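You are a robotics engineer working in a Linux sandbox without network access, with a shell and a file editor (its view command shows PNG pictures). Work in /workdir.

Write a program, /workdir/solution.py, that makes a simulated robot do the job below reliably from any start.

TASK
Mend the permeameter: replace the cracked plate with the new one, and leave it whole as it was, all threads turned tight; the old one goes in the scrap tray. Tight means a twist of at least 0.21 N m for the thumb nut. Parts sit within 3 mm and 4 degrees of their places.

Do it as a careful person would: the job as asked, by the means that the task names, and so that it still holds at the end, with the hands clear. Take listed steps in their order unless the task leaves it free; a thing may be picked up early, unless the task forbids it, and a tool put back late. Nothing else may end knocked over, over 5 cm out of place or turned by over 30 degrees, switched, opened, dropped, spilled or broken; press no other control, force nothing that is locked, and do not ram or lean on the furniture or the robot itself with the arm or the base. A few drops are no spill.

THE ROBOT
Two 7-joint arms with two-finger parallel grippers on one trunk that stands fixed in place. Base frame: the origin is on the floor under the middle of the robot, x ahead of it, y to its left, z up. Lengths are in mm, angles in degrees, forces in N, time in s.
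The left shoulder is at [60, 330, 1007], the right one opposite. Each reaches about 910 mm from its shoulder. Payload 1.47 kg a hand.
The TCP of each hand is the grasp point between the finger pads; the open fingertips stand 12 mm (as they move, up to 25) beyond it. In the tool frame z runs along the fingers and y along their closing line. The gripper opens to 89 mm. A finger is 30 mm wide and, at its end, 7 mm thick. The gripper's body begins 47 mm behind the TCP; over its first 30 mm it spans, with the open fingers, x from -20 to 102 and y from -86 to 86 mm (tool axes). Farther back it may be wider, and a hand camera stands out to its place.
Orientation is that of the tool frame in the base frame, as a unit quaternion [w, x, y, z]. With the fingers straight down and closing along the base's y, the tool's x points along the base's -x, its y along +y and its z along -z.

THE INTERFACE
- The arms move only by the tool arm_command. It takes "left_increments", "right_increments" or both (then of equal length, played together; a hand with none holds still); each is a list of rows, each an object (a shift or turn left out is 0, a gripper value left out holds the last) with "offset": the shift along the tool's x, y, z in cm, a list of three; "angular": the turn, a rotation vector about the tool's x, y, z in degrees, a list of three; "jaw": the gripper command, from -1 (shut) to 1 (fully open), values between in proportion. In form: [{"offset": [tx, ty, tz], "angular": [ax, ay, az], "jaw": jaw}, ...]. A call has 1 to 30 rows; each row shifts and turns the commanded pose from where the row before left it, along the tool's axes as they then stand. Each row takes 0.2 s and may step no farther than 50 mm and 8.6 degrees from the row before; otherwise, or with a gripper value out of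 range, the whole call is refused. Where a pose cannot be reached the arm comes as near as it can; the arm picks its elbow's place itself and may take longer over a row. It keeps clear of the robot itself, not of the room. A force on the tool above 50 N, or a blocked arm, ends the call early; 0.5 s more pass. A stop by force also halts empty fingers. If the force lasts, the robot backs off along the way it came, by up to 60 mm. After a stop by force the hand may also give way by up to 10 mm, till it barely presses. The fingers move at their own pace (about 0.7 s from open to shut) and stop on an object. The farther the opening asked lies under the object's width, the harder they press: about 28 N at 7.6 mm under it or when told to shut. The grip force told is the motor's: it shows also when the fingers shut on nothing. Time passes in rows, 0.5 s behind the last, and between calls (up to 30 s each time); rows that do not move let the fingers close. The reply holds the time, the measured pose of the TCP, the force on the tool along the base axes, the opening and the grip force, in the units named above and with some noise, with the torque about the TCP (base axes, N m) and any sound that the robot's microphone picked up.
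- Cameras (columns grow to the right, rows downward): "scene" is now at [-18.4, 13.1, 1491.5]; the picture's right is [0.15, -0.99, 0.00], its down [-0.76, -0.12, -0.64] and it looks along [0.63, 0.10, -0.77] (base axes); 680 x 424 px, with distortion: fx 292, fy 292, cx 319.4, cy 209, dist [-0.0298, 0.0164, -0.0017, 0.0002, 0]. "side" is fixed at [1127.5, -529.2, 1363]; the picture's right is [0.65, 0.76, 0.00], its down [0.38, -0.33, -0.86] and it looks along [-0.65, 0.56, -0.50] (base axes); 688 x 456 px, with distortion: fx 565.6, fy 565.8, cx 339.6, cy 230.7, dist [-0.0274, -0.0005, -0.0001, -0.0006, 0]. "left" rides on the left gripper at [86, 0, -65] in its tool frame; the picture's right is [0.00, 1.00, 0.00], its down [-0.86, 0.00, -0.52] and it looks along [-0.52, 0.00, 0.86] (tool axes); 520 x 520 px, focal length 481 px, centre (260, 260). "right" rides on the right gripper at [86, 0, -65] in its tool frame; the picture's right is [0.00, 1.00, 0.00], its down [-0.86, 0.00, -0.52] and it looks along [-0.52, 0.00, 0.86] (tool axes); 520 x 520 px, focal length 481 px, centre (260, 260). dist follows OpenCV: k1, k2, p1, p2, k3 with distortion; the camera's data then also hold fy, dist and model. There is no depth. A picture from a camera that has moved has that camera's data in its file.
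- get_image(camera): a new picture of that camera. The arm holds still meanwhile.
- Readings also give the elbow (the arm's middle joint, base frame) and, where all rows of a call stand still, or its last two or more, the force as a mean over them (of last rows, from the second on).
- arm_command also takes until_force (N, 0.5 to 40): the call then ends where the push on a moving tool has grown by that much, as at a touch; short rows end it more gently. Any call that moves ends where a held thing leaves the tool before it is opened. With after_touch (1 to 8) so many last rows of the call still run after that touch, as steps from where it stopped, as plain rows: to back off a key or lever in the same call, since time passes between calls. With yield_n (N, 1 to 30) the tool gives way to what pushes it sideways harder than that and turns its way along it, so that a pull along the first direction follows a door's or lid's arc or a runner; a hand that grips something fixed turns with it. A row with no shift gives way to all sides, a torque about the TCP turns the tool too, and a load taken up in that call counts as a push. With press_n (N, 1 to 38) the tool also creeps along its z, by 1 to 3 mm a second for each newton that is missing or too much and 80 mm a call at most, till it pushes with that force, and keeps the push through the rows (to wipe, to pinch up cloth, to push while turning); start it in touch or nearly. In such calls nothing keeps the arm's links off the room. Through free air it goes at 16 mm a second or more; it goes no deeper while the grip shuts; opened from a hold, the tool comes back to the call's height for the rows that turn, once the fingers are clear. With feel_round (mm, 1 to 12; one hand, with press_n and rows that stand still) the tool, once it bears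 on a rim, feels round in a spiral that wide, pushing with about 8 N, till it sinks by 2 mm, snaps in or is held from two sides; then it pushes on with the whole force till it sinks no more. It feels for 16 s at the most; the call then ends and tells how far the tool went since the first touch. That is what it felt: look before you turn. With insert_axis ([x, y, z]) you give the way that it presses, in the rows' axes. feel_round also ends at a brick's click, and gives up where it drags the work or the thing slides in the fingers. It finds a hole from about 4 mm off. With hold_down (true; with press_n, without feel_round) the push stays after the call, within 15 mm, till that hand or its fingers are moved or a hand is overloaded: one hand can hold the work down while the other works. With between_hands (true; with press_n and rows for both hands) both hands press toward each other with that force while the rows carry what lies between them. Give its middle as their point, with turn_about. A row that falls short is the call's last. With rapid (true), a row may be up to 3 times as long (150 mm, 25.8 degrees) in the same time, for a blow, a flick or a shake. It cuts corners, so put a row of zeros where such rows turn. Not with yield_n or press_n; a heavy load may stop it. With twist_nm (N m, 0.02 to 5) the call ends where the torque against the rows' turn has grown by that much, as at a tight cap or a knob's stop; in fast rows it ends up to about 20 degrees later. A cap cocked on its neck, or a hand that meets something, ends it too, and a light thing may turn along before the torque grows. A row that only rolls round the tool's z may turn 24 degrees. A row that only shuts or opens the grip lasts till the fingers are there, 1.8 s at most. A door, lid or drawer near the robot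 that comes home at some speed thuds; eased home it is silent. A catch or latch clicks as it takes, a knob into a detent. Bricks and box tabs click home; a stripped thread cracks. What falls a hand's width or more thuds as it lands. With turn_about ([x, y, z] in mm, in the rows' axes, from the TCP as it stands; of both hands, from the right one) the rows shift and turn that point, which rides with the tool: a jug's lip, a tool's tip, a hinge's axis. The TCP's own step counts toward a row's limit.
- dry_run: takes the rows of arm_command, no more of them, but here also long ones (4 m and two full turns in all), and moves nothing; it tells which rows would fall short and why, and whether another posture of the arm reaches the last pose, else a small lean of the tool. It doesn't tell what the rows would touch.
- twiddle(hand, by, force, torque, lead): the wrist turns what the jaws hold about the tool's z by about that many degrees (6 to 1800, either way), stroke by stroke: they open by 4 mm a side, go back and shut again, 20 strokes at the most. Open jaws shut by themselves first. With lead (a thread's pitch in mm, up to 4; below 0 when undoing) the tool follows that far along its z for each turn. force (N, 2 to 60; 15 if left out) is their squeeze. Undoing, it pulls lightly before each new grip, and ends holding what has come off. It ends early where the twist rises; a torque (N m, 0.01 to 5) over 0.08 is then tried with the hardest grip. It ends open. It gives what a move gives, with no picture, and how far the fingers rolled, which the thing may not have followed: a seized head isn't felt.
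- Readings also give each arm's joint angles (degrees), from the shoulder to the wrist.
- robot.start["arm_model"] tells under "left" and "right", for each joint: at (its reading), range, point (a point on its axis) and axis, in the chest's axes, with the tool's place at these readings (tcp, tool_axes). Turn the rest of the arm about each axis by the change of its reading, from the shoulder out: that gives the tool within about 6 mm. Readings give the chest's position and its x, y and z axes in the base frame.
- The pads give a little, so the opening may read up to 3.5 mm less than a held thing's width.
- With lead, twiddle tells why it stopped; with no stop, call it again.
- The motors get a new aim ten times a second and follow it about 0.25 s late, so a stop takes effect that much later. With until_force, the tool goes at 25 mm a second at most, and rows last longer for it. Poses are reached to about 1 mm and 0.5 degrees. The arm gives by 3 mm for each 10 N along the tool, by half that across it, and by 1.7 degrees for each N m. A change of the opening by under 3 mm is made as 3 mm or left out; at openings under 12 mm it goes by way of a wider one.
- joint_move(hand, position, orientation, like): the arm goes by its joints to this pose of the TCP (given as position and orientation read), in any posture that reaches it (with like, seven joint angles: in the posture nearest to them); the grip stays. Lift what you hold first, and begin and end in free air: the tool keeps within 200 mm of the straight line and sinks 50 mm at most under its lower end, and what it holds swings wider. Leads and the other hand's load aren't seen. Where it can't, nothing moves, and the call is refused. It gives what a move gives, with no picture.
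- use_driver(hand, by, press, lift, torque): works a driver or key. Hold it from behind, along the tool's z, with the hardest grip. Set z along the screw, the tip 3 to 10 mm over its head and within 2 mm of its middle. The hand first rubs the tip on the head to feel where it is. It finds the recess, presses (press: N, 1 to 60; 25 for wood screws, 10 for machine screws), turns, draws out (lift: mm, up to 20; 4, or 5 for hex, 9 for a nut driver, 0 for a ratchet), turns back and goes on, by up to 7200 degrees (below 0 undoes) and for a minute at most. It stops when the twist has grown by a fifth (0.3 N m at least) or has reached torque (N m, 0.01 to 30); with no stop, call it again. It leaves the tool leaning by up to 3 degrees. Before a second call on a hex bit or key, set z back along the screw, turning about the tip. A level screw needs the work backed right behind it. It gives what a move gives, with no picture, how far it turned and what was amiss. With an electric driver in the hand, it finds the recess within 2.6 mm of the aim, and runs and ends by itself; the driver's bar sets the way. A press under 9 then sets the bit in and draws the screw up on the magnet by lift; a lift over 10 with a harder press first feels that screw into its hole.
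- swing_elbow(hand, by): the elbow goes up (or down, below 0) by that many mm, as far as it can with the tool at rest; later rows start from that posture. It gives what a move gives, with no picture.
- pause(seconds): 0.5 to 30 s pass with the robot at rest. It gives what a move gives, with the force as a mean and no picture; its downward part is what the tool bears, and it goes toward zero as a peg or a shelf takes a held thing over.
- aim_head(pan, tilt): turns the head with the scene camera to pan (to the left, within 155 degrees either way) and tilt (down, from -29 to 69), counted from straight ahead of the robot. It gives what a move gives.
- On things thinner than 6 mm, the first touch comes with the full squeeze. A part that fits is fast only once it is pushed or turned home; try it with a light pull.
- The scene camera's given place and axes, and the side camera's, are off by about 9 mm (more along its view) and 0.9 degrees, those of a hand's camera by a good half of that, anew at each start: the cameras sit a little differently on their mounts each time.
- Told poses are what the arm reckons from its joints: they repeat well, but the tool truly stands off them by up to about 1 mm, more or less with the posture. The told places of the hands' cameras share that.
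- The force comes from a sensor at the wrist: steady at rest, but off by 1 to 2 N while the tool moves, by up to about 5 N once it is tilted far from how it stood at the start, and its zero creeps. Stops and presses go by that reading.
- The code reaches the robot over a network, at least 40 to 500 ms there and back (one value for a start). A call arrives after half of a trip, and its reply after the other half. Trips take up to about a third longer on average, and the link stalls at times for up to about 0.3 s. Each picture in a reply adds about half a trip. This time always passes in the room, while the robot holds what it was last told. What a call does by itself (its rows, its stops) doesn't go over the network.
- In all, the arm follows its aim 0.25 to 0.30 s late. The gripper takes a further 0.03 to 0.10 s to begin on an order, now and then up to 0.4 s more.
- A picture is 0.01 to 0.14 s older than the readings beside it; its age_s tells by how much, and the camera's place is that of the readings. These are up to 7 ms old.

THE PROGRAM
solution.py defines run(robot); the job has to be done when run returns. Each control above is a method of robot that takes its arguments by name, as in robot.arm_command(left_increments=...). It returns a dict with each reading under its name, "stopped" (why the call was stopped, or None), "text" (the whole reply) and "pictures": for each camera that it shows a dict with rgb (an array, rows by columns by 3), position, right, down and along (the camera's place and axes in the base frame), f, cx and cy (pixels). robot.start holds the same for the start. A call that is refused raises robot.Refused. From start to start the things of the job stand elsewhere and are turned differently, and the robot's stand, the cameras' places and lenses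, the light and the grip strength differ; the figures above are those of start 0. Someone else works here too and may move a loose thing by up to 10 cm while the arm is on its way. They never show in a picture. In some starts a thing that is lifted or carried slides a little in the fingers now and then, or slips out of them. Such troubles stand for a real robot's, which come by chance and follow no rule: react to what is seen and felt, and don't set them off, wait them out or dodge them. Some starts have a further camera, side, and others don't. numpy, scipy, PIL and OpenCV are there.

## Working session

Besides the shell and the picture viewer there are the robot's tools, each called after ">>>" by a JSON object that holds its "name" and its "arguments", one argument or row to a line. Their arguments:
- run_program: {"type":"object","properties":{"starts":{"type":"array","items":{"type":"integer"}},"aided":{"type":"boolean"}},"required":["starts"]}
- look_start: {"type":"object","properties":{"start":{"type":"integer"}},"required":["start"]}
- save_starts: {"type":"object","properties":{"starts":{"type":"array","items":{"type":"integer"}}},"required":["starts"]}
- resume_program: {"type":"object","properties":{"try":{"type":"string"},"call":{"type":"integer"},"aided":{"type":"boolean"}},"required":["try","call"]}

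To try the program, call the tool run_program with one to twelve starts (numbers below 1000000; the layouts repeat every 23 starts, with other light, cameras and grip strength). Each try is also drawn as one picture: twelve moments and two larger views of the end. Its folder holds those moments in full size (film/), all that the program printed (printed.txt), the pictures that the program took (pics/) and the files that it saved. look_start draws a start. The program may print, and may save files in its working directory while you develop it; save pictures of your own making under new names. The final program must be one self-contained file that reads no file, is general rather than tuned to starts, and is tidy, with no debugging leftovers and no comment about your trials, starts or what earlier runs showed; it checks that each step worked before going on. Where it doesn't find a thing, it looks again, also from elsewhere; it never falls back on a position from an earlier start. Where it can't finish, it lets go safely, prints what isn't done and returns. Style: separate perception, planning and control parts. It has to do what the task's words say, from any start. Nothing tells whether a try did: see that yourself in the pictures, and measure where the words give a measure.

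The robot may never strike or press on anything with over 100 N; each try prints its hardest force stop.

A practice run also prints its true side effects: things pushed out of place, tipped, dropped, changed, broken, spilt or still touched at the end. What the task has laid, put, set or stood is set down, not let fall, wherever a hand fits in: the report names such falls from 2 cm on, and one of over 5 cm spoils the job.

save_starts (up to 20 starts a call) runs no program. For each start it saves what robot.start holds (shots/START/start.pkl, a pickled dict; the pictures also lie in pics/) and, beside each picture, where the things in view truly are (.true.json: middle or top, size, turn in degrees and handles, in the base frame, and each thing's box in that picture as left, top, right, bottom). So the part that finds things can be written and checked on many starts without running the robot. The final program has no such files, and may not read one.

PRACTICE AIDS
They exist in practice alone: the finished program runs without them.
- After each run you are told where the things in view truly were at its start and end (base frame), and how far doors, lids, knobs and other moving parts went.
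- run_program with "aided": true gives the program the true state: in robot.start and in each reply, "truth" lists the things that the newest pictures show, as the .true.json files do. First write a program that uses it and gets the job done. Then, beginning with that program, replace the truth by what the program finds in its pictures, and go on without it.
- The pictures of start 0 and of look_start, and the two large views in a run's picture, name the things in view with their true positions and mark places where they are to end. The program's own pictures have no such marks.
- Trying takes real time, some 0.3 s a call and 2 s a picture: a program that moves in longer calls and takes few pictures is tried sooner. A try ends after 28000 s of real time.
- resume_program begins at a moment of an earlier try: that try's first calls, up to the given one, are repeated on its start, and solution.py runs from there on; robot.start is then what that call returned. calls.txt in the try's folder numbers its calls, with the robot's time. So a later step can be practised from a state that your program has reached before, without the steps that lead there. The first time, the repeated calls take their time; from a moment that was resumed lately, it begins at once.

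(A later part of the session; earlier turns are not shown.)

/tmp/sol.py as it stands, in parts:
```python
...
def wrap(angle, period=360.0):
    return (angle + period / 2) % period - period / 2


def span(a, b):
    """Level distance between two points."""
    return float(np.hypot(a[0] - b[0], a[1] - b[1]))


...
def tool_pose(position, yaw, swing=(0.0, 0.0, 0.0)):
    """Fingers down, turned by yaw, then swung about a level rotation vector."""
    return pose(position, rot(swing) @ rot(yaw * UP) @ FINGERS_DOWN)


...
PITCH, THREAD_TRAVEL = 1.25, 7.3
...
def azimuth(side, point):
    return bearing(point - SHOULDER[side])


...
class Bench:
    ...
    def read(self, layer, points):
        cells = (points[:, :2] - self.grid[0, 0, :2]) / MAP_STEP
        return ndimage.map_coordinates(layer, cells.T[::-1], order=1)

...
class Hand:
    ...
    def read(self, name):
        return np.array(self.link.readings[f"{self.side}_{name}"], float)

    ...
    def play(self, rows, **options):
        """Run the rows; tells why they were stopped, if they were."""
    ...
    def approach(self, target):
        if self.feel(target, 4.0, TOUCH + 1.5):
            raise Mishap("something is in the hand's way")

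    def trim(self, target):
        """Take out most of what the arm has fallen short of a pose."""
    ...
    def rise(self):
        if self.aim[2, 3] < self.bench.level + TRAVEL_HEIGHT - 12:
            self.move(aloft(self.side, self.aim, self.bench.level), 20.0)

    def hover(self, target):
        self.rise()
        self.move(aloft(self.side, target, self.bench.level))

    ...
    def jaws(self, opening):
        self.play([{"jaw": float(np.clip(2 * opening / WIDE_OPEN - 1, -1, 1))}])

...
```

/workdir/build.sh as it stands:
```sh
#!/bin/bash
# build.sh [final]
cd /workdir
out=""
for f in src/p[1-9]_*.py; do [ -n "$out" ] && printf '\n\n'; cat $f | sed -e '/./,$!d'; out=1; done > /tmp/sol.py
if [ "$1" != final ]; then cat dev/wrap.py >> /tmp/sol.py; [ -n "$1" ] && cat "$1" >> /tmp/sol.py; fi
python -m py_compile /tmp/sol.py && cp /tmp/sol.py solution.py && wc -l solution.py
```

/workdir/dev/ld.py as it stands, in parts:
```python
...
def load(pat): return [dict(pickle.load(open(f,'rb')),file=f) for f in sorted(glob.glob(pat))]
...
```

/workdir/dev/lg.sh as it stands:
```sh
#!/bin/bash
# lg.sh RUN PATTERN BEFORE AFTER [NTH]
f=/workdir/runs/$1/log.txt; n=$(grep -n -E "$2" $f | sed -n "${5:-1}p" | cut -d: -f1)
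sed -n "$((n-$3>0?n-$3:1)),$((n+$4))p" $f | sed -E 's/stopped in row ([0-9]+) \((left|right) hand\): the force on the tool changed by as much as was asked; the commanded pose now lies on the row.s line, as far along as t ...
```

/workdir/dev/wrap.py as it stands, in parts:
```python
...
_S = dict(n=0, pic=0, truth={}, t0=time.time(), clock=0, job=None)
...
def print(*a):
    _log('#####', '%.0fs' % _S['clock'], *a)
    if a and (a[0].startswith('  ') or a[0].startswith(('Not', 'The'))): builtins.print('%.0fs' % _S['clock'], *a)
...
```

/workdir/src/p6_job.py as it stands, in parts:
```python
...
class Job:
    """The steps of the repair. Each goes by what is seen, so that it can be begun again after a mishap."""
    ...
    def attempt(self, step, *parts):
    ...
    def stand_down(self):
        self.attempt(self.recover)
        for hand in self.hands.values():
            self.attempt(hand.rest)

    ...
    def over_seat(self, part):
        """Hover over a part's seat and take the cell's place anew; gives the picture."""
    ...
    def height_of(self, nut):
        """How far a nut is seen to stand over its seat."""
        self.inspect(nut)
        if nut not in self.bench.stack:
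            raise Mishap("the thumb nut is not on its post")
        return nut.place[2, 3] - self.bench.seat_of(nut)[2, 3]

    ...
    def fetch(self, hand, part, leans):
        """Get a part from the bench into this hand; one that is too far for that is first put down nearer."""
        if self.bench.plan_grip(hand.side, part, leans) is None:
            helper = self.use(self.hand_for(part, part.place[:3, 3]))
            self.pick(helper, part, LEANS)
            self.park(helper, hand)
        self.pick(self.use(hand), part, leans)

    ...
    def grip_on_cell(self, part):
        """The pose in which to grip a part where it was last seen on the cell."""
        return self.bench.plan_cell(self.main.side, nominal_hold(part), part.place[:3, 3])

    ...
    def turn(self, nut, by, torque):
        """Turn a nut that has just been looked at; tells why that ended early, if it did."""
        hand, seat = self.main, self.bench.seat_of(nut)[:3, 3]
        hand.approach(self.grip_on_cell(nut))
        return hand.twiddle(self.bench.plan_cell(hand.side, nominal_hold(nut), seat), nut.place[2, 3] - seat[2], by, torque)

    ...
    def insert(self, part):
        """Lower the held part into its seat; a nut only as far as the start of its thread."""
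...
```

```bash
cd /workdir && grep -E "slide" runs/020_start2/log.txt | grep -v "get_image" | grep -E "rows|jaw" | sed -E 's/\{.*\}//; s/\[(follow|feel|jaws).*//' | sed -n 8,30p | cut -c1-130; grep twiddle runs/020_start5/log.txt | grep "l twiddle" | sed -E 's/p\[.*J7//' | cut -c1-250
```

```text
177 458s l 1rows  p[620.7  94.  848.9] F[ 6.2 -5.  -7.3] Mz -0.10 w 32.1 g 27 J7 -62  N[0, 0] 
178 459s l 3rows  p[621.   94.1 848.7] F[ 5.9 -4.1  0.1] Mz -0.10 w 32.1 g 28 J7 -62  N[0, 0] 
179 461s l jaw  p[621.8  94.1 848.2] F[ 0.  -0.9 -0.1] Mz 0.00 w 44.4 g 0 J7 -62  N[0, 0] 
182 464s l jaw  p[622.1  94.4 911.5] F[ 0.  -0.6 -0.1] Mz 0.00 w 44.4 g 0 J7 -63  N[0, 0] 
186 468s l jaw  p[623.3  93.4 911.6] F[ 0.3 -0.5  0. ] Mz 0.00 w 44.4 g 0 J7 -64  N[0, 0] 
189 473s l 16rows  p[623.7  93.9 847.1] F[ 0.5 -0.5  0.1] Mz 0.01 w 44.4 g 0 J7 -63  N[0, 0] 
190 474s l jaw  p[623.4  93.9 847.4] F[ 0.9 -0.7  0.1] Mz 0.03 w 32.1 g 28 J7 -63  N[0, 0] 
191 476s l 3rows  p[623.4  93.9 847.4] F[ 1.8 -1.2 -4.2] Mz 0.04 w 32.1 g 28 J7 -63  N[0, 0] 
192 478s l 7rows  p[631.4  91.  848.2] F[-10.8   5.8   0.1] Mz -0.22 w 32.1 g 28 J7 -63  N[0, 0] 
193 479s l 3rows  p[634.5  88.4 847.8] F[-8.1  3.3 -0.4] Mz -0.05 w 32.1 g 28 J7 -62  N[0, 0] 
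194 480s l 1rows  p[634.3  88.4 847.7] F[-7.7  2.3 -1.2] Mz 0.00 w 32.1 g 28 J7 -62  N[0, 0] 
195 481s l 1rows  p[635.4  86.1 849. ] F[-5.3 -2.4 -1.7] Mz -0.20 w 32.1 g 28 J7 -62  N[0, 39] 
196 482s l 3rows  p[635.5  86.2 848.9] F[-5.8 -1.2  1.1] Mz -0.25 w 32.1 g 28 J7 -62  N[0, 39] 
197 484s l jaw  p[635.6  86.1 849.2] F[ 0.1 -0.6  0.2] Mz 0.00 w 44.4 g 0 J7 -62  N[0, 39] 
200 488s l jaw  p[636.9  88.3 910.2] F[ 0.4 -0.8 -0.1] Mz 0.00 w 44.4 g 0 J7 -63  N[0, 39] 
204 491s l jaw  p[636.9  88.3 910.1] F[ 0.6 -0.9 -0.2] Mz 0.01 w 44.4 g 0 J7 -64  N[0, 39] 
207 496s l 16rows  p[636.7  87.8 846.1] F[ 0.2 -0.9  0.1] Mz 0.01 w 44.4 g 0 J7 -63  N[0, 39] 
208 498s l jaw  p[635.7  88.  846.2] F[-2.4 -0.1  1.1] Mz 0.12 w 32.1 g 28 J7 -63  N[0, 39] 
209 499s l 3rows  p[635.7  87.9 846.2] F[-2.3 -0.9 -3.5] Mz 0.13 w 32.1 g 28 J7 -63  N[0, 39] 
210 501s l 8rows  p[626.   93.2 847.3] F[ 7.3 -4.3 -7.8] Mz -0.15 w 32.1 g 28 J7 -62  N[0, 39] 
211 503s l 3rows  p[623.4  94.3 847.5] F[ 8.1 -5.  -7.1] Mz -0.06 w 32.1 g 28 J7 -62  N[0, 39] 
212 504s l 1rows  p[622.6  94.4 847.6] F[ 8.3 -4.5 -5.8] Mz -0.12 w 32.1 g 28 J7 -62  N[0, 39] 
213 505s l 1rows  p[622.4  94.6 847.6] F[ 8.1 -4.  -6.2] Mz -0.15 w 32.1 g 28 J7 -62  N[0, 39] 
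41 112s l twiddle {'by': -370.0, 'force': 25, 'torque': 0.8, 'lead': -1.25}  60 fingers rolled: -370.0 | strokes: 4 N[0, 11] [twiddle<turn<run]
52 163s l twiddle {'by': -370.0, 'force': 25, 'torque': 0.8, 'lead': -1.25}  67 fingers rolled: -370.0 | strokes: 4 N[9, 11] [twiddle<turn<run]
77 224s l twiddle {'by': 900.0, 'force': 15, 'torque': 0.08, 'lead': 1.25}  -61 fingers rolled: 349.0 | strokes: 4 | stopped: the twist at the wrist rose to the torque asked for N[9, 21] [twiddle<turn<clamp]
88 263s l twiddle {'by': -120.0, 'force': 25, 'torque': 0.8, 'lead': -1.25}  54 fingers rolled: -120.0 | strokes: 3 N[9, 141] [twiddle<turn<clamp]
99 306s l twiddle {'by': 900.0, 'force': 15, 'torque': 0.08, 'lead': 1.25}  -52 fingers rolled: 350.0 | strokes: 4 | stopped: the twist at the wrist rose to the torque asked for N[14, 141] [twiddle<turn<clamp]
112 343s l twiddle {'by': 900.0, 'force': 15, 'torque': 0.32, 'lead': 1.25}  -53 fingers rolled: 140.0 | strokes: 3 | stopped: the twist at the wrist rose to the torque asked for N[14, 0] [twiddle<turn<clamp]
123 373s l twiddle {'by': 900.0, 'force': 15, 'torque': 0.32, 'lead': 1.25}  39 fingers rolled: 10.0 | strokes: 2 | stopped: the twist at the wrist rose to the torque asked for N[1, 0] [twiddle<turn<clamp]
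132 398s l twiddle {'by': 900.0, 'force': 15, 'torque': 0.32, 'lead': 1.25}  32 fingers rolled: 15.0 | strokes: 2 | stopped: the twist at the wrist rose to the torque asked for N[2, 2] [twiddle<turn<clamp]
148 432s l twiddle {'by': 900.0, 'force': 15, 'torque': 0.32, 'lead': 1.25}  37 fingers rolled: 15.0 | strokes: 2 | stopped: the twist at the wrist rose to the torque asked for N[1, 5] [twiddle<turn<clamp]
```

```bash
cd /workdir && W=200 dev/lg.sh 019_start19 "put on the thumb nut" 0 48 | cut -c1-190 | tail -32; cat > dev/e12.py <<'E'

def _mine(nut):
    ts = [t for t in _S['truth'] if t['name'] == 'thumb nut']
    return min(ts, key=lambda t: span(t['centre'], nut.place[:3, 3]))
def _probe(job, nut, z=None):
    hand = job.main
    job.height_of(nut)
    t = _mine(nut); tool = job.grip_on_cell(nut)
    az = azimuth(hand.side, tool[:3, 3])
    tool = tool_pose([*tool[:2, 3], t['centre'][2] + 20.5], az + 25)
    hand.hover(tool); hand.approach(tool); hand.trim(tool); hand.jaws(0); hand.play([{}] * 3)
    m0, out, last, total = hand.read('moment')[2], ['z%d' % t['centre'][2]], t, 0
    for k in range(40):
        a = 5.0 if k < 9 else 8.0
        hand.play([{'angular': [0, 0, -a], 'offset': [0, 0, -a / 3600 * PITCH]}, {}])
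        t = _mine(nut); total += wrap(t['yaw'] - last['yaw'])
        if k < 9: out.append('%d:%d' % (total, -100 * (hand.read('moment')[2] - m0)))
        if t['centre'][2] != last['centre'][2]:
            out.append('FLIP %d at %d' % (t['centre'][2], total))
            if k >= 9: break
        last = t
    out.append('end %d' % total)
    hand.jaws(nut.opening); hand.rise()
    builtins.print(' '.join(out))
def _exp(robot):
    job = Job(robot); bench = job.bench
    job.attempt(job.survey); job.attempt(job.draw_near)
    _probe(job, bench.nuts[0])
    for part in (*bench.nuts, bench.head): job.attempt(job.take_off, part)
    def on(nut):
        if nut not in bench.stack:
            job.over_seat(nut); job.fetch(job.main, nut, [0]); job.insert(nut)
        job.height_of(nut); t0 = _mine(nut)
        why = job.turn(nut, 2700, 0.5)
        if not why: job.height_of(nut); why = job.turn(nut, 900, 0.5)
        builtins.print('start', t0['centre'][2], t0['yaw'], 'end', _mine(nut)['centre'][2], _mine(nut)['yaw'], why[:30])
        _probe(job, nut)
    for nut in bench.nuts: job.attempt(on, nut)
    job.stand_down()
_run = _exp
E
./build.sh dev/e12.py
```

```text
317 920s l 9rows p[670.9 298.4 912.5] F[-0.1 0.2 0.4] Mz 0.00 w 44.3 g 0 J7 -1 [follow<move<hover<line_up]
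 find #319: thumb nut at [671.5 298.5 739.5] yaw 172.6 tilt 0.0 sup 0.99/69 pur 1.00 ERR [0.5 0.5] z -0.5 
320 923s l 1rows p[670.8 298.3 912.3] F[ 0. -0.1 0. ] Mz 0.00 w 44.3 g 0 J7 -1 [follow<move<hover<line_up]
321 925s l 5rows p[671.1 298.5 824.5] F[0.3 0.5 0.6] Mz 0.01 w 44.3 g 0 J7 -1 [follow<move<line_up<pick]
 find #323: thumb nut at [671.4 298.1 739.5] yaw 170.4 tilt 0.0 sup 0.88/77 pur 1.00 ERR [0.4 0.1] z -0.5 
324 930s l 14rows u5.0 p[670.9 298.9 768.6] F[-0.3 0.4 0.2] Mz 0.01 w 44.3 g 0 J7 -2 [feel<approach<grasp<pick]
325 931s l jaw p[671. 298.9 769. ] F[0. 0.3 0.3] Mz 0.01 w 30.0 g 28 J7 -2 [jaws<shut_on<grasp<pick]
326 933s l 4rows p[671. 298.6 781.8] F[ 0. 0.5 -0.4] Mz 0.00 w 30.0 g 28 J7 -1 [follow<move<pick<fetch]
 find_in_hand #328: thumb nut at [671.4 298.6 752.2] yaw 177.2 tilt 0.0 sup 0.81/62 pur 1.00 ERR [0.4 0.6] z 0.2 held [ 0.4 0.1 29.4] change [0.4 0.1 1.1]
329 939s l 18rows p[690.3 203.3 889.4] F[-0.1 0.5 -0.3] Mz 0.00 w 30.0 g 28 J7 -58 [follow<carry<insert<put_on]
 find_in_hand #331: thumb nut at [690.3 203.2 859.7] yaw 106.1 tilt 0.0 sup 0.87/62 pur 1.00 ERR [0.3 0.2] z -0.3 held [ 0.3 0.1 29.5] change [-0.2 -0. 0.1]
332 942s l 2rows u5.0 p[690.5 203.4 883.8] F[0.2 0.2 0.2] Mz 0.01 w 30.0 g 28 J7 -58 [feel<approach<insert<put_on]
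333 943s l idle p[690.6 203.4 884.2] F[ 0. 0.2 -0.1] Mz 0.00 w 30.0 g 28 J7 -58 [trim<insert<put_on]
334 944s l 1rows p[690.3 202.5 883.5] F[0.2 0. 0.1] Mz -0.01 w 30.0 g 27 J7 -58 [follow<move<trim<insert]
335 945s l idle p[690.5 202.4 883.4] F[ 0.1 0.3 -0.1] Mz 0.00 w 30.0 g 28 J7 -58 [trim<insert<put_on]
336 948s l 14rows u3.5 p[690.3 202.5 877.1] F[0.4 0.2 0.5] Mz 0.00 w 30.0 g 28 J7 -58 TOUCH 8 [feel<ease_in<insert<put_on]
337 950s l idle {'press_n': 8} p[689.9 202.8 869.4] F[-0.5 1. -2.1] Mz -0.02 w 30.0 g 28 J7 -58 [ease_in<insert<put_on]
338 952s l jaw p[689.9 202.8 871. ] F[0. 0.5 0. ] Mz 0.00 w 44.0 g 0 J7 -58 [jaws<let_go<insert<put_on]
339 953s l 3rows p[690.1 202.6 912.8] F[ 0. 0.5 -0.2] Mz -0.01 w 44.0 g 0 J7 -59 [follow<move<rise<hover]
340 954s l 1rows p[690.2 202.8 913.1] F[ 0.1 0.4 -0.1] Mz 0.00 w 44.0 g 0 J7 -59 [follow<move<hover<over_seat]
341 955s l jaw p[690.2 202.7 913.1] F[ 0.6 0.7 -0.4] Mz 0.00 w 44.0 g 0 J7 -59 [jaws<over_seat<inspect<height_of]
 find_cell #343: cell at [703.7 154.4 739.5] yaw 105.7 tilt 0.0 sup 0.93/130 pur 1.00 ERR [1.6 0.2] z -0.5 yaw -0.3 
 find_on_cell #343: thumb nut at [689.7 202.3 840.2] yaw -159.3 tilt 0.0 sup 0.99/76 pur 1.00 ERR [0.7 0.3] z 0.2 
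344 960s l 11rows u5.0 p[690.4 202.3 870. ] F[ 0.2 0.7 -0.2] Mz 0.01 w 44.0 g 0 J7 -59 [feel<approach<turn<settle]
345 961s l 1rows p[690.5 202.2 870.4] F[ 0.1 0.5 -0.2] Mz 0.00 w 44.0 g 0 J7 -59 [follow<move<twiddle<turn]
346 962s l idle p[690.5 202.2 870.4] F[ 0.2 0.4 -0.3] Mz 0.01 w 44.0 g 0 J7 -59 [trim<twiddle<turn<settle]
347 963s l 1rows p[690.3 203.3 868. ] F[ 0.3 0.3 -0.1] Mz 0.00 w 44.0 g 0 J7 -59 [follow<move<trim<twiddle]
348 964s l idle p[690.4 203.1 868.2] F[0.3 0.1 0.1] Mz 0.00 w 44.0 g 0 J7 -59 [trim<twiddle<turn<settle]
349 965s l 1rows p[690.5 202. 868.4] F[ 0.3 0.6 -0.2] Mz 0.00 w 44.0 g 0 J7 -59 [follow<move<trim<twiddle]
350 966s l idle p[690.5 202.2 868.3] F[ 0. 0.4 -0.1] Mz 0.00 w 44.0 g 0 J7 -59 [trim<twiddle<turn<settle]
351 967s l 1rows p[690.5 202.2 868.4] F[ 0.3 0.3 -0.1] Mz -0.01 w 44.0 g 0 J7 -59 [follow<move<trim<twiddle]
352 968s l idle p[690.5 202.2 868.3] F[ 0. 0.3 -0.1] Mz 0.00 w 44.0 g 0 J7 -59 [trim<twiddle<turn<settle]
1682 solution.py
```

>>> {"name": "run_program", "arguments": {
  "starts": [2,3,8,9,13],
  "aided": true
}}

```text
start 2: the program ran to its end; ended at 1163 s after 370 calls; force stops 0; side effects: none; picture: runs/021_start2/film.png
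truly, at the start (base frame, mm): cell base middle [636.0, 80.0, 795.0], turned -91.0 degrees; new plate middle [547.0, -64.0, 744.0], turned -99.0 degrees; brass soil ring middle [636.0, 90.0, 791.0], turned -91.0 degrees; cell head middle [636.0, 90.0, 832.0], turned -91.0 degrees; thumb nut middle [637.0, 140.0, 841.0], turned -91.0 degrees; thumb nut middle [635.0, 40.0, 841.0], turned -91.0 degrees; cracked plate middle [636.0, 90.0, 766.0], turned -91.0 degrees; scrap top [760.0, -170.0, 744.0], turned -90.0 degrees
truly, at the end (base frame, mm): cell base middle [635.0, 80.0, 795.0], turned -93.0 degrees; new plate middle [547.0, -64.0, 744.0], turned -99.0 degrees; brass soil ring middle [636.0, 90.0, 791.0], turned -93.0 degrees; cell head middle [755.0, 290.0, 761.0], turned -63.0 degrees; thumb nut middle [638.0, 140.0, 842.0], turned -81.0 degrees; thumb nut middle [634.0, 40.0, 842.0], turned -52.0 degrees; cracked plate middle [636.0, 90.0, 766.0], turned -92.0 degrees; scrap top [760.0, -170.0, 744.0], turned -90.0 degrees
z841 0:16 0:10 1:29 6:30 11:19 17:17 21:9 26:5 31:3 FLIP 842 at 190 end 190
start 848.0 84.0 end 841.0 83.0 the twist at the wrist rose to
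z841 0:3 1:23 7:26 12:21 17:13 22:9 27:4 32:1 37:2 FLIP 842 at 197 end 197
880s   the fingers closed to 16 mm, not on the thumb nut
start 848.0 114.0 end 841.0 112.0 the twist at the wrist rose to
z841 4:35 9:26 14:22 19:17 24:14 29:8 34:9 39:10 44:8 FLIP 842 at 196 end 196
calls 370 sim 1162.5 real 1327

start 3: the program ran to its end; ended at 1180 s after 328 calls; force stops 0; side effects: none; picture: runs/021_start3/film.png
truly, at the start (base frame, mm): cell base middle [618.0, 212.0, 795.0], turned -137.0 degrees; new plate middle [754.0, -89.0, 744.0], turned 98.0 degrees; brass soil ring middle [625.0, 219.0, 791.0], turned -137.0 degrees; cell head middle [625.0, 219.0, 832.0], turned -137.0 degrees; thumb nut middle [661.0, 253.0, 841.0], turned -137.0 degrees; thumb nut middle [589.0, 185.0, 841.0], turned -137.0 degrees; cracked plate middle [625.0, 219.0, 766.0], turned -137.0 degrees; scrap top [582.0, -129.0, 744.0], turned 98.0 degrees; scrap tray middle [582.0, -129.0, 754.0], turned 98.0 degrees
truly, at the end (base frame, mm): cell base middle [617.0, 214.0, 795.0], turned -144.0 degrees; new plate middle [754.0, -89.0, 744.0], turned 98.0 degrees; brass soil ring middle [625.0, 220.0, 791.0], turned -143.0 degrees; cell head middle [737.0, 330.0, 761.0], turned 140.0 degrees; thumb nut middle [666.0, 249.0, 842.0], turned 128.0 degrees; thumb nut middle [585.0, 190.0, 842.0], turned 112.0 degrees; cracked plate middle [625.0, 220.0, 766.0], turned -143.0 degrees; scrap top [582.0, -129.0, 744.0], turned 98.0 degrees
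z841 3:33 8:29 13:22 18:18 23:12 28:8 33:8 38:8 43:6 FLIP 842 at 194 end 194
start 848.0 -55.0 end 841.0 -57.0 the twist at the wrist rose to
z841 4:27 9:21 14:12 20:9 25:3 30:0 35:0 40:0 45:0 FLIP 842 at 189 end 189
start 848.0 -78.0 end 841.0 -83.0 the twist at the wrist rose to
z841 4:27 10:23 14:17 20:11 25:7 30:3 35:0 40:1 45:0 FLIP 842 at 195 end 195
calls 328 sim 1180.0 real 1391

start 8: the program ran to its end; ended at 1125 s after 346 calls; force stops 0; side effects: none; picture: runs/021_start8/film.png
truly, at the start (base frame, mm): cell base middle [632.0, 91.0, 795.0], turned -80.0 degrees; new plate middle [764.0, 86.0, 744.0], turned 149.0 degrees; brass soil ring middle [630.0, 101.0, 791.0], turned -80.0 degrees; cell head middle [630.0, 101.0, 832.0], turned -80.0 degrees; thumb nut middle [621.0, 150.0, 841.0], turned -80.0 degrees; thumb nut middle [639.0, 52.0, 841.0], turned -80.0 degrees; cracked plate middle [630.0, 101.0, 766.0], turned -80.0 degrees; scrap top [760.0, -170.0, 744.0], turned -90.0 degrees; scrap tray middle [760.0, -170.0, 754.0], turned -90.0 degrees
truly, at the end (base frame, mm): cell base middle [632.0, 91.0, 795.0], turned -81.0 degrees; new plate middle [764.0, 86.0, 744.0], turned 149.0 degrees; brass soil ring middle [630.0, 101.0, 791.0], turned -81.0 degrees; cell head middle [751.0, 261.0, 761.0], turned -6.0 degrees; thumb nut middle [622.0, 150.0, 842.0], turned -24.0 degrees; thumb nut middle [639.0, 52.0, 842.0], turned -87.0 degrees; cracked plate middle [630.0, 101.0, 766.0], turned -80.0 degrees; scrap top [760.0, -170.0, 744.0], turned -90.0 degrees
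z841 5:28 10:24 15:19 20:11 25:6 30:3 35:3 40:3 45:2 FLIP 842 at 197 end 197
start 848.0 142.0 end 841.0 141.0 the twist at the wrist rose to
z841 4:27 9:22 14:19 19:13 24:6 29:4 34:2 39:3 44:3 FLIP 842 at 195 end 195
start 848.0 80.0 end 841.0 77.0 the twist at the wrist rose to
z841 0:12 1:20 5:30 11:23 16:17 20:12 26:10 31:5 36:4 FLIP 842 at 196 end 196
calls 346 sim 1124.7 real 1364

start 9: the program ran to its end; ended at 1079 s after 334 calls; force stops 0; side effects: none; picture: runs/021_start9/film.png
truly, at the start (base frame, mm): cell base middle [601.0, 147.0, 795.0], turned -124.0 degrees; new plate middle [763.0, 97.0, 744.0], turned -19.0 degrees; brass soil ring middle [606.0, 156.0, 791.0], turned -124.0 degrees; cell head middle [606.0, 156.0, 832.0], turned -124.0 degrees; thumb nut middle [634.0, 197.0, 841.0], turned -124.0 degrees; thumb nut middle [579.0, 114.0, 841.0], turned -124.0 degrees; cracked plate middle [606.0, 156.0, 766.0], turned -124.0 degrees; scrap top [670.0, -63.0, 744.0], turned 93.0 degrees; scrap tray middle [670.0, -63.0, 754.0], turned 93.0 degrees
truly, at the end (base frame, mm): cell base middle [601.0, 148.0, 795.0], turned -124.0 degrees; new plate middle [763.0, 97.0, 744.0], turned -19.0 degrees; brass soil ring middle [606.0, 156.0, 791.0], turned -124.0 degrees; cell head middle [727.0, 268.0, 761.0], turned 155.0 degrees; thumb nut middle [634.0, 198.0, 842.0], turned 114.0 degrees; thumb nut middle [579.0, 115.0, 842.0], turned 133.0 degrees; cracked plate middle [606.0, 156.0, 766.0], turned -124.0 degrees; scrap top [670.0, -63.0, 744.0], turned 93.0 degrees
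z841 4:27 10:25 15:16 19:10 25:4 30:1 35:0 40:-1 45:1 FLIP 842 at 197 end 197
start 848.0 -81.0 end 841.0 -82.0 the twist at the wrist rose to
z841 5:28 10:19 15:17 20:7 24:7 29:1 34:1 40:1 45:1 FLIP 842 at 197 end 197
start 848.0 -61.0 end 841.0 -63.0 the twist at the wrist rose to
z841 4:30 9:26 14:21 19:14 24:12 28:5 34:5 39:6 44:5 FLIP 842 at 196 end 196
calls 334 sim 1079.0 real 1257

start 13: the program ran to its end; ended at 1107 s after 352 calls; force stops 0; side effects: none; picture: runs/021_start13/film.png
truly, at the start (base frame, mm): cell base middle [662.0, 151.0, 795.0], turned -101.0 degrees; new plate middle [605.0, -35.0, 744.0], turned -70.0 degrees; brass soil ring middle [664.0, 161.0, 791.0], turned -101.0 degrees; cell head middle [664.0, 161.0, 832.0], turned -101.0 degrees; thumb nut middle [674.0, 210.0, 841.0], turned -101.0 degrees; thumb nut middle [654.0, 112.0, 841.0], turned -101.0 degrees; cracked plate middle [664.0, 161.0, 766.0], turned -101.0 degrees; scrap top [760.0, -170.0, 744.0], turned -90.0 degrees
truly, at the end (base frame, mm): cell base middle [662.0, 152.0, 795.0], turned -102.0 degrees; new plate middle [605.0, -35.0, 744.0], turned -70.0 degrees; brass soil ring middle [664.0, 161.0, 791.0], turned -102.0 degrees; cell head middle [601.0, 370.0, 761.0], turned 64.0 degrees; thumb nut middle [675.0, 210.0, 842.0], turned -43.0 degrees; thumb nut middle [653.0, 113.0, 842.0], turned -147.0 degrees; cracked plate middle [664.0, 161.0, 766.0], turned -102.0 degrees; scrap top [760.0, -170.0, 744.0], turned -90.0 degrees
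z841 4:12 10:9 15:3 20:-4 25:-9 30:-15 35:-13 40:-14 46:-13 FLIP 842 at 199 end 199
start 848.0 121.0 end 841.0 120.0 the twist at the wrist rose to
z841 4:24 9:18 15:13 20:9 25:3 30:-1 35:0 40:-2 45:-1 FLIP 842 at 197 end 197
start 848.0 17.0 end 841.0 16.0 the twist at the wrist rose to
z841 4:17 10:13 15:5 20:0 25:-6 30:-9 35:-10 40:-11 45:-9 FLIP 842 at 197 end 197
calls 352 sim 1106.6 real 1291
```

```bash
cd /workdir && cat > dev/gap.py <<'E'
# gap.py RUN... : each nut's angle short of its thread's stop, through the clamping
import sys,pickle,glob,os,re
import numpy as np
wrap=lambda a:(a+180)%360-180
for r in sys.argv[1:]:
    run='/workdir/runs/'+r;on=False;ref={};out=[];clamp=False
    for l in open(run+'/log.txt'):
        if l.startswith('#####') and 'put on the thumb' in l: on=True
        if l.startswith('#####') and 'tighten the' in l: clamp=True
        if not on: continue
        m=re.match(r"(\d+) (\d+)s . twiddle \{'by': (-?[\d.]+).*?'torque': ([\d.]+).*rolled: (-?[\d.]+)",l)
        if m and clamp: out.append('T%s:%d'%(m[4],float(m[5])))
        m=re.match(r"(\d+) get_image",l)
        if m and os.path.exists(run+'/p%03d.pkl'%int(m[1])):
            tr=pickle.load(open(run+'/p%03d.pkl'%int(m[1]),'rb'))['truth']
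            b=[t for t in tr if t['name']=='cell base']
            if not b: continue
            b=b[0];d=np.array([np.cos(np.radians(b['yaw'])),np.sin(np.radians(b['yaw']))]);cur={}
            for t in tr:
                if t['name']=='thumb nut' and 838<t['centre'][2]<850:
                    k=int((np.array(t['centre'][:2])-b['centre'][:2])@d>-10);a=t['yaw']-b['yaw']
                    if t['centre'][2]>=848: ref[k]=a
                    if k in ref: cur[k]=int((a-ref[k]+20)%360-20)
            s='(%s,%s)'%(cur.get(0),cur.get(1))
            if clamp and (not out or out[-1]!=s): out.append(s)
    print(r,' '.join(out))
E
python dev/gap.py 019_start{0,1,6,11,14,16,19,20,21,22} 018_start{12,13,18}; for r in 017_start* 016_start*; do :; done; python dev/gap.py $(cd runs; ls -d 017_* 016_*) 2>&1 | cut -c1-250
```

```text
019_start0 (144,107) T0.08:584 (264,107) T0.8:-120 (24,107) T0.08:464 (24,-11) T0.32:36 (-16,-11) T0.32:7 (-16,335) T0.32:41 (335,335) T0.32:28 (335,332)
019_start1 (271,247) T0.08:296 (309,247) T0.8:-120 (69,247) T0.08:219 (69,-20) T0.32:61 (-11,-20) T0.32:1 (-11,334) T0.32:1 (-20,334) T0.32:1 (-20,333) (-20,334) (-19,333)
019_start6 (185,226) T0.08:237 (299,228) T0.8:-318 (258,228) T0.08:240 (258,0) T0.8:-120 (258,120) T0.08:268 (320,121) T0.32:120 (319,0) T0.32:0 (315,0) T0.32:9 (315,0) T0.32:0 (314,0) (315,0)
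019_start11 (246,64) T0.08:668 (278,64) T0.8:-120 (36,64) T0.08:428 (36,-16) T0.32:60 (-12,-16) T0.32:14 (-12,-17) T0.32:9 (-16,-17) T0.32:16 (-16,-18) (-17,159) (-4,159)
019_start14 (145,313) T0.08:329 (145,327) T0.8:-120 (145,87) T0.08:157 (326,87) T0.32:100 (326,-18) T0.32:1 (326,-18) T0.32:1 (326,338) T0.32:0 (325,338) (326,338)
019_start16 (186,219) T0.08:223 (186,325) T0.8:-120 (186,85) T0.08:208 (321,81) T0.32:80 (316,-15) T0.32:0 (318,-14) T0.32:10 (318,-17) T0.32:1 (319,-17) (323,-16)
019_start19 (331,42) T0.08:470 (331,291) T0.8:-120 (331,51) T0.08:316 (-17,51) T0.32:62 (-17,333) T0.32:10 (-19,333) T0.32:1 (-19,333) T0.32:12 (-15,333) (-10,333)
019_start20 (211,16) T0.08:379 (211,319) T0.8:-120 (211,79) T0.08:182 (-17,79) T0.32:83 (-17,333) T0.32:0 (338,333) T0.32:1 (338,332) T0.32:0 (336,332) (-20,333)
019_start21 (34,299) T0.08:461 (291,299) T0.8:-120 (51,299) T0.08:270 (51,-19) T0.32:83 (314,-19) T0.32:21 (314,-20) T0.32:1 (314,-20) T0.32:15 (314,-17) (318,-17)
019_start22 (93,335) T0.08:405 (93,273) T0.8:-120 (93,33) T0.08:430 (338,33) T0.32:31 (338,-13) T0.32:1 (337,-13) T0.32:1 (337,336) T0.32:1 (337,336) (-17,336)
018_start12 (325,36) T0.08:376 (277,36) T0.8:-120 (31,36) T0.08:379 (31,-17) T0.32:55 (-10,-17) T0.32:1 (-10,336) T0.32:9 (-17,336) T0.32:1 (-17,336) (-16,336)
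018_start13 (259,61) T0.08:453 (259,305) T0.8:-120 (259,65) T0.08:263 (314,35) T0.32:44 (316,13) T0.32:1 (317,13) T0.32:11 (317,-9) T0.32:1 (317,-10)
018_start18 (316,278) T0.08:354 (297,278) T0.8:-120 (58,278) T0.08:286 (58,329) T0.32:84 (331,329) T0.32:1 (331,329) T0.32:1 (331,329) T0.32:1 (331,328) (331,329)
016_start0 
016_start2 
016_start3 
016_start4 
016_start6 
016_start9 
017_start0 
017_start1 
017_start10 
017_start11 
017_start2 
017_start5 
017_start7 
017_start8 
```

```bash
cd /workdir && for r in 019_start19 019_start6 021_start9; do echo == $r; awk '/put on the thumb|^[0-9]+ .*insert<on|ease_in<insert<on/{on=1} on' runs/$r/log.txt | grep -E "l twiddle|r twiddle|find_on_cell.*thumb|ease_in|#####" | sed -E 's/\{.by.: (-?[0-9]+)[.0-9]*, .force.: [0-9]+, .torque.: ([0-9.]+).*\}/by \1 T\2/; s/F\[[^]]*\]//; s/ w [0-9.]+ g [0-9]+ J7 -?[0-9]+//; s/stopped in row.*//; s/\[(twiddle|ease|feel).*//; s/sup.*ERR//; s/the twist at the wrist rose to the torque asked for/TQ/; s/ +/ /g' | cut -c1-150 | head -42; done
```

```text
== 019_start19
##### 912s put on the thumb nut
336 948s l 14rows {'until_force': 3.5} p[690.3 202.5 877.1] Mz 0.00 
337 950s l idle {'press_n': 8} p[689.9 202.8 869.4] Mz -0.02 
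 find_on_cell #343: thumb nut at [689.7 202.3 840.2] yaw -159.3 tilt 0.0 [0.7 0.3] z 0.2 
354 1012s l twiddle by 609 T0.08 p[689.4 202.3 865.7] Mz 0.00 fingers rolled: 609.0 | strokes: 5 
364 1070s l twiddle by 609 T0.08 p[689.7 202.6 864.5] Mz -0.02 fingers rolled: 609.0 | strokes: 5 
367 1114s l twiddle by 609 T0.08 p[689.9 204. 863.4] Mz -0.01 fingers rolled: 609.0 | strokes: 5 
 find_on_cell #372: thumb nut at [689.8 202.6 833.7] yaw 120.0 tilt 0.0 [0.8 0.6] z -0.3 
##### 1119s put on the thumb nut
397 1157s l 14rows {'until_force': 3.5} p[716.2 106.4 868.8] Mz -0.01 
 find_on_cell #403: thumb nut at [716.2 106.2 839.9] yaw 140.2 tilt 0.0 [0.2 0.2] z -0.1 
407 1232s l twiddle by 878 T0.08 p[716.2 105.8 866.9] Mz 0.01 fingers rolled: 879.0 | strokes: 7 
414 1301s l twiddle by 878 T0.08 p[716.5 105.6 863.5] Mz 0.01 fingers rolled: 879.0 | strokes: 7 
 find_on_cell #419: thumb nut at [716.3 106. 833.9] yaw 131.0 tilt 0.0 [0.3 0. ] z -0.1 
##### 1306s tighten the thumb nuts
 find_on_cell #423: thumb nut at [689.7 202.4 833.8] yaw 120.9 tilt 0.0 [0.7 0.4] z -0.2 
 find_on_cell #427: thumb nut at [716.5 106.1 833.9] yaw 132.2 tilt 0.0 [0.5 0.1] z -0.1 
 find_on_cell #431: thumb nut at [716.4 105.9 833.9] yaw 131.2 tilt 0.0 [ 0.4 -0.1] z -0.1 
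435 1371s l twiddle by 900 T0.08 p[716.1 106. 859.9] Mz 0.01 fingers rolled: 470.0 | strokes: 6 | stopped: TQ 
 find_on_cell #440: thumb nut at [716.3 106.2 832.5] yaw 122.9 tilt 0.0 [0.3 0.2] z -0.5 
451 1402s l twiddle by -120 T0.8 p[715.8 105.8 862.1] Mz -0.01 fingers rolled: -120.0 | strokes: 2 
 find_on_cell #456: thumb nut at [689.8 202.5 833.7] yaw 121.2 tilt 0.0 [0.8 0.5] z -0.3 
464 1458s l twiddle by 900 T0.08 p[689.8 202.5 860.9] Mz -0.01 fingers rolled: 316.0 | strokes: 5 | stopped: TQ 
 find_on_cell #469: thumb nut at [716.3 105.8 832.7] yaw 138.8 tilt 0.0 [ 0.3 -0.2] z -0.3 
475 1488s l twiddle by 900 T0.32 p[716.4 106.4 860.3] Mz -0.01 fingers rolled: 62.0 | strokes: 3 | stopped: TQ 
 find_on_cell #480: thumb nut at [689.7 202.3 832.4] yaw 134.0 tilt 0.0 [0.7 0.3] z -0.6 
484 1513s l twiddle by 900 T0.32 p[689.5 202.9 861.3] Mz 0.00 fingers rolled: 10.0 | strokes: 2 | stopped: TQ 
 find_on_cell #489: thumb nut at [716. 106. 832.6] yaw 163.0 tilt 0.0 [1. 0.] z -0.4 
495 1540s l twiddle by 900 T0.32 p[715.9 106.1 859.5] Mz -0.01 fingers rolled: 1.0 | strokes: 2 | stopped: TQ 
 find_on_cell #500: thumb nut at [689.5 202.4 832.6] yaw 131.1 tilt 0.0 [0.5 0.4] z -0.4 
511 1571s l twiddle by 900 T0.32 p[689.5 202.3 859.6] Mz -0.01 fingers rolled: 12.0 | strokes: 2 | stopped: TQ 
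 find_on_cell #516: thumb nut at [689.8 202.6 832.5] yaw -174.4 tilt 0.0 [0.8 0.6] z -0.5 
 find_on_cell #520: thumb nut at [715.9 105.9 832.5] yaw 113.7 tilt 0.0 [ 0.9 -0.1] z -0.5 
##### 1580s leave the cell where it stood
 find_on_cell #524: thumb nut at [689.3 202.4 832.6] yaw -174.6 tilt 0.0 [0.3 0.4] z -0.4 
 find_on_cell #536: thumb nut at [715.7 105.8 832.6] yaw 163.1 tilt 0.0 [ 0.7 -0.2] z -0.4 
##### 1623s The permeameter is mended.
== 019_start6
##### 785s put on the thumb nut
308 816s l 14rows {'until_force': 3.5} p[749.7 278.2 868.1] Mz 0.00 
 find_on_cell #314: thumb nut at [750.7 278.5 839.9] yaw 29.7 tilt 0.0 [ 0.7 -1.5] z -0.1 
325 875s l twiddle by 658 T0.08 p[750.7 279. 865.6] Mz 0.00 fingers rolled: 659.0 | strokes: 5 
328 930s l twiddle by 658 T0.08 p[750.5 278.2 864.4] Mz 0.01 fingers rolled: 659.0 | strokes: 5 
337 980s l twiddle by 658 T0.08 p[750.5 278.6 861.9] Mz 0.01 fingers rolled: 659.0 | strokes: 5 
 find_on_cell #342: thumb nut at [750.6 278.6 832.6] yaw 110.3 tilt 0.0 [ 0.6 -1.4] z -0.4 
##### 988s put on the thumb nut
372 1028s l 14rows {'until_force': 3.5} p[657.2 244.8 868. ] Mz 0.02 
 find_on_cell #378: thumb nut at [656.5 244.4 839.8] yaw 25.6 tilt 0.0 [ 0.5 -1.6] z -0.2 
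388 1086s l twiddle by 646 T0.08 p[656.7 244.6 866.4] Mz 0.02 fingers rolled: 646.0 | strokes: 5 
395 1144s l twiddle by 646 T0.08 p[656.5 244.8 864.6] Mz 0.02 fingers rolled: 646.0 | strokes: 6 
400 1190s l twiddle by 646 T0.08 p[656.8 244. 862.1] Mz 0.02 fingers rolled: 646.0 | strokes: 5 
 find_on_cell #405: thumb nut at [656.2 244.6 832.8] yaw 95.2 tilt 0.0 [ 0.2 -1.4] z -1.2 
##### 1198s tighten the thumb nuts
 find_on_cell #409: thumb nut at [751.7 279. 834.3] yaw 108.3 tilt 0.0 [ 1.7 -1. ] z 1.3 
413 1233s l twiddle by 357 T0.08 p[750.8 278.6 861.9] Mz 0.02 fingers rolled: 237.0 | strokes: 4 | stopped: TQ 
 find_on_cell #418: thumb nut at [750.9 278.6 831.9] yaw 19.3 tilt 0.0 [ 0.9 -1.4] z -1.1 
424 1269s l twiddle by -318 T0.8 p[750.6 278.2 861.2] Mz 0.02 fingers rolled: -318.0 | strokes: 3 
 find_on_cell #429: thumb nut at [750.8 278.6 833.2] yaw 30.0 tilt 0.0 [ 0.8 -0.4] z -0.8 
 find_on_cell #433: thumb nut at [656.3 244.5 832.6] yaw 97.7 tilt 0.0 [ 0.3 -1.5] z -1.4 
 find_on_cell #437: thumb nut at [656.2 244.4 832.7] yaw 97.9 tilt 0.0 [ 0.2 -1.6] z -1.3 
448 1321s l twiddle by 900 T0.08 p[656.4 245.2 860.8] Mz 0.01 fingers rolled: 240.0 | strokes: 4 | stopped: TQ 
 find_on_cell #453: thumb nut at [656. 244.9 831.8] yaw 23.6 tilt 0.0 [-0. -1.1] z -1.2 
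464 1348s l twiddle by -120 T0.8 p[656.4 244.9 860.3] Mz 0.01 fingers rolled: -120.0 | strokes: 2 
 find_on_cell #469: thumb nut at [750.6 278.3 833.1] yaw 79.6 tilt 0.0 [ 0.6 -0.7] z -0.9 
477 1393s l twiddle by 900 T0.08 p[750.6 278.4 860.7] Mz 0.02 fingers rolled: 268.0 | strokes: 4 | stopped: TQ 
 find_on_cell #482: thumb nut at [655.9 244.9 832.3] yaw 42.0 tilt 0.0 [-0.1 -1.1] z -0.7 
493 1427s l twiddle by 900 T0.32 p[656.2 245.2 859. ] Mz 0.01 fingers rolled: 120.0 | strokes: 3 | stopped: TQ 
 find_on_cell #498: thumb nut at [750.7 278.4 832.2] yaw 40.3 tilt 0.0 [ 0.7 -0.6] z -0.8 
502 1452s l twiddle by 900 T0.32 p[750.9 278.2 859.5] Mz 0.01 fingers rolled: 0.0 | strokes: 2 | stopped: TQ 
 find_on_cell #507: thumb nut at [656.3 245.2 831.9] yaw 73.4 tilt 0.0 [ 0.3 -0.8] z -1.1 
513 1475s l twiddle by 900 T0.32 p[655.9 246.8 859.1] Mz 0.01 fingers rolled: 9.0 | strokes: 2 | stopped: TQ 
 find_on_cell #518: thumb nut at [751.6 277.9 832.5] yaw 83.1 tilt 0.0 [ 0.6 -1.1] z -0.5 
529 1504s l twiddle by 900 T0.32 p[752.6 277.5 860. ] Mz 0.00 fingers rolled: 0.0 | strokes: 2 | stopped: TQ 
 find_on_cell #534: thumb nut at [751.7 277.2 832.4] yaw 81.9 tilt 0.0 [ 0.7 -0.8] z -0.6 
 find_on_cell #538: thumb nut at [655.8 248.2 832.1] yaw 122.4 tilt 0.0 [ 0.8 -0.8] z -0.9 
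##### 1511s leave the cell where it stood
 find_on_cell #565: thumb nut at [780.6 273.6 832.4] yaw 35.8 tilt 0.0 [ 0.6 -0.4] z -0.6 
##### 1550s The permeameter is mended.
== 021_start9
172 592s l 14rows {'until_force': 3.5} p[634. 197.7 868.7] Mz -0.03 
 find_on_cell #178: thumb nut at [634.2 197.9 840.6] yaw 35.9 tilt 0.0 [ 0.2 -0.1] z 0.6 
189 660s l twiddle by 900 T0.5 p[634.3 198.4 864.6] Mz -0.02 fingers rolled: 900.0 | strokes: 6 N[-138] 
194 726s l twiddle by 900 T0.5 p[634.3 197.6 863.1] Mz -0.02 fingers rolled: 900.0 | strokes: 6 N[42] 
201 767s l twiddle by 900 T0.5 p[633.9 197.2 861.5] Mz -0.02 fingers rolled: 368.0 | strokes: 4 | stopped: TQ N[41] 
 find_on_cell #206: thumb nut at [634.1 197.7 832.7] yaw 86.3 tilt 0.0 [ 0.1 -0.3] z -0.3 
266 852s l 14rows {'until_force': 3.5} p[578.9 113.8 868.1] Mz -0.02 
 find_on_cell #272: thumb nut at [579.1 113.9 840.1] yaw 55.6 tilt 0.0 [ 0.1 -0.1] z 0.1 
278 915s l twiddle by 900 T0.5 p[579.4 114.1 863.5] Mz -0.01 fingers rolled: 900.0 | strokes: 6 N[-114, -122] 
288 986s l twiddle by 900 T0.5 p[579. 113.8 862.1] Mz -0.01 fingers rolled: 900.0 | strokes: 7 N[67, -122] 
293 1025s l twiddle by 900 T0.5 p[578.9 113.6 860.7] Mz 0.00 fingers rolled: 355.0 | strokes: 5 | stopped: TQ N[61, -122] 
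 find_on_cell #298: thumb nut at [578.9 114.2 832.6] yaw 54.0 tilt 0.0 [-0.1 -0.8] z -0.4 
```

```bash
cd /workdir && cat > /tmp/d.py <<'E'
import sys,pickle,glob,os,re
import numpy as np
for r in sys.argv[1:]:
    run='/workdir/runs/'+r;on=False;ref={};obs={0:[],1:[]}
    for l in open(run+'/log.txt'):
        if 'ease_in<insert' in l: on=True
        if not on: continue
        m=re.match(r"(\d+) get_image",l)
        if m and os.path.exists(run+'/p%03d.pkl'%int(m[1])):
            tr=pickle.load(open(run+'/p%03d.pkl'%int(m[1]),'rb'))['truth']
            b=[t for t in tr if t['name']=='cell base']
            if not b: continue
            b=b[0];d=np.array([np.cos(np.radians(b['yaw'])),np.sin(np.radians(b['yaw']))])
            for t in tr:
                if t['name']=='thumb nut' and 838<t['centre'][2]<850:
                    k=int((np.array(t['centre'][:2])-b['centre'][:2])@d>-10);a=t['yaw']-b['yaw'];z=t['centre'][2]
                    if z>=848: ref[k]=a; continue
                    if k in ref:
                        s=(a-ref[k])%360; s+=360*round(((z-840.82)*288-40-s)/360)
                        o=(int(s),int(z))
                        if not obs[k] or abs(obs[k][-1][0]-o[0])>5 or obs[k][-1][1]!=o[1]: obs[k].append(o)
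    out=[]
    for k in obs:
        if obs[k]:
            lo=max((z-0.5-840.82)*288-s for s,z in obs[k]);hi=min((z+0.5-840.82)*288-s for s,z in obs[k])
            out.append('d in [%d,%d] %s'%(lo,hi,obs[k]))
    print(r,' | '.join(out))
E
python /tmp/d.py 019_start{0,1,6,11,14,16,19,20,21,22} 018_start{12,13,18} 021_start{3,9}
```

```text
019_start0 d in [3,171] [(504, 843), (-96, 841), (24, 841), (-16, 841), (-25, 841)] | d in [-67,16] [(467, 842), (-11, 841), (-25, 841)]
019_start1 d in [-41,126] [(271, 842), (-51, 841), (69, 841), (-11, 841), (-20, 841)] | d in [-51,215] [(247, 842), (-20, 841), (-26, 841)]
019_start6 d in [-31,10] [(185, 841), (-61, 841), (258, 842), (-40, 841), (-46, 841)] | d in [-30,75] [(226, 842), (0, 841), (120, 841), (0, 841)]
019_start11 d in [-10,159] [(606, 843), (-82, 841), (36, 841), (-12, 841), (-4, 841)] | d in [-76,36] [(424, 842), (-16, 841), (159, 841)]
019_start14 d in [-58,50] [(145, 841), (-34, 841)] | d in [-59,108] [(313, 842), (-33, 841), (87, 841), (-18, 841)]
019_start16 d in [-53,10] [(185, 841), (-39, 841)] | d in [-23,110] [(219, 842), (-35, 841), (85, 841), (-15, 841)]
019_start19 d in [-75,152] [(331, 842), (-17, 841), (-10, 841)] | d in [-23,81] [(402, 842), (-69, 841), (51, 841), (-27, 841)]
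019_start20 d in [-15,212] [(211, 842), (-17, 841), (-24, 841)] | d in [-51,107] [(376, 842), (-41, 841), (79, 841), (-27, 841)]
019_start21 d in [-23,89] [(394, 842), (-69, 841), (51, 841), (-46, 841)] | d in [-73,184] [(299, 842), (-19, 841)]
019_start22 d in [-70,30] [(453, 842), (-22, 841)] | d in [-5,148] [(335, 842), (-87, 841), (33, 841), (-13, 841), (-24, 841)]
018_start12 d in [-9,158] [(325, 842), (-83, 841), (31, 841), (-10, 841), (-17, 841)] | d in [-68,87] [(396, 842), (-17, 841), (-24, 841)]
018_start13 d in [-46,224] [(259, 842), (-46, 841)] | d in [-37,62] [(421, 842), (-55, 841), (65, 841), (35, 841), (13, 841), (-9, 841)]
018_start18 d in [-29,137] [(316, 842), (-63, 841), (58, 841), (-29, 841)] | d in [-61,205] [(278, 842), (-31, 841)]
021_start3 d in [4,193] [(2, 841), (191, 842)] | d in [-91,196] [(-1, 841)]
021_start9 d in [0,196] [(-1, 841), (196, 842)] | d in [-91,196] [(-1, 841)]
```

```bash
cd /workdir && cat > dev/e13.py <<'E'

def _mine(nut):
    ts = [t for t in _S['truth'] if t['name'] == 'thumb nut']
    return min(ts, key=lambda t: span(t['centre'], nut.place[:3, 3]))
def _ang(nut):
    b = [t for t in _S['truth'] if t['name'] == 'cell base'][0]; t = _mine(nut)
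    s = (t['yaw'] - b['yaw'] - getattr(nut, 'ref', 0)) % 360
    return s + 360 * round(((t['centre'][2] - 840.82) * 288 - s) / 360)
def _curve(job, nut, name, sign, limit, most):
    hand = job.main
    job.height_of(nut)
    tool = job.grip_on_cell(nut); az = azimuth(hand.side, tool[:3, 3])
    tool = tool_pose([*tool[:2, 3], job.bench.level + 121.5], az + (310 if sign > 0 else 40))
    hand.hover(tool); hand.approach(tool); hand.trim(tool)
    m0 = hand.read('moment')[2]; hand.jaws(0); hand.play([{}] * 3)
    out = []
    for k in range(int(most / 6)):
        hand.play([{'angular': [0, 0, sign * 6.0], 'offset': [0, 0, sign * 6 / 3600 * PITCH]}, {}]); ms = [hand.read('moment')[2] - m0]
        for _ in range(2): hand.play([{}]); ms.append(hand.read('moment')[2] - m0)
        m = sign * np.median(ms); out.append((_ang(nut), 100 * m))
        if m > limit or (sign < 0 and k > 5 and max(abs(o[1]) for o in out[-3:]) < 4): break
    hand.jaws(nut.opening); hand.rise()
    first = next((i for i, o in enumerate(out) if o[1] > 4), len(out) - 1)
    builtins.print(name, ' '.join('%d:%d' % o for o in out[max(first - 1, 0):]))
def _to(job, nut, goal):
    job.height_of(nut); by = _ang(nut) - goal
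    if abs(by) > 10: job.turn(nut, by, 0.8)
def _exp(robot):
    job = Job(robot); bench = job.bench; A, B = bench.nuts
    job.attempt(job.survey); job.attempt(job.draw_near)
    for part in bench.nuts: job.attempt(job.take_off, part)
    def on(nut):
        job.over_seat(nut); job.fetch(job.main, nut, [0]); job.insert(nut); job.height_of(nut)
        nut.ref = _mine(nut)['yaw'] - [t for t in _S['truth'] if t['name'] == 'cell base'][0]['yaw']
        job.turn(nut, 1840, 0.08)
    for nut in bench.nuts: job.attempt(on, nut)
    mode = int(abs(robot.start['pictures']['scene']['position'][0]) * 10) % 2
    if mode:
        _to(job, B, 60); job.height_of(A); builtins.print('A', _ang(A))
        _curve(job, B, 'B+', 1, 0.4, 240); _curve(job, B, 'B-', -1, 9, 120)
    _to(job, B, 50); _to(job, A, 50)
    _curve(job, A, 'A+', 1, 0.25, 200); _curve(job, B, 'B+', 1, 0.5, 200); _curve(job, A, 'A+', 1, 0.5, 60)
    _curve(job, A, 'A-', -1, 9, 150); _curve(job, B, 'B-', -1, 9, 150)
    job.stand_down()
_run = _exp
E
./build.sh dev/e13.py
```

```text
1687 solution.py
```

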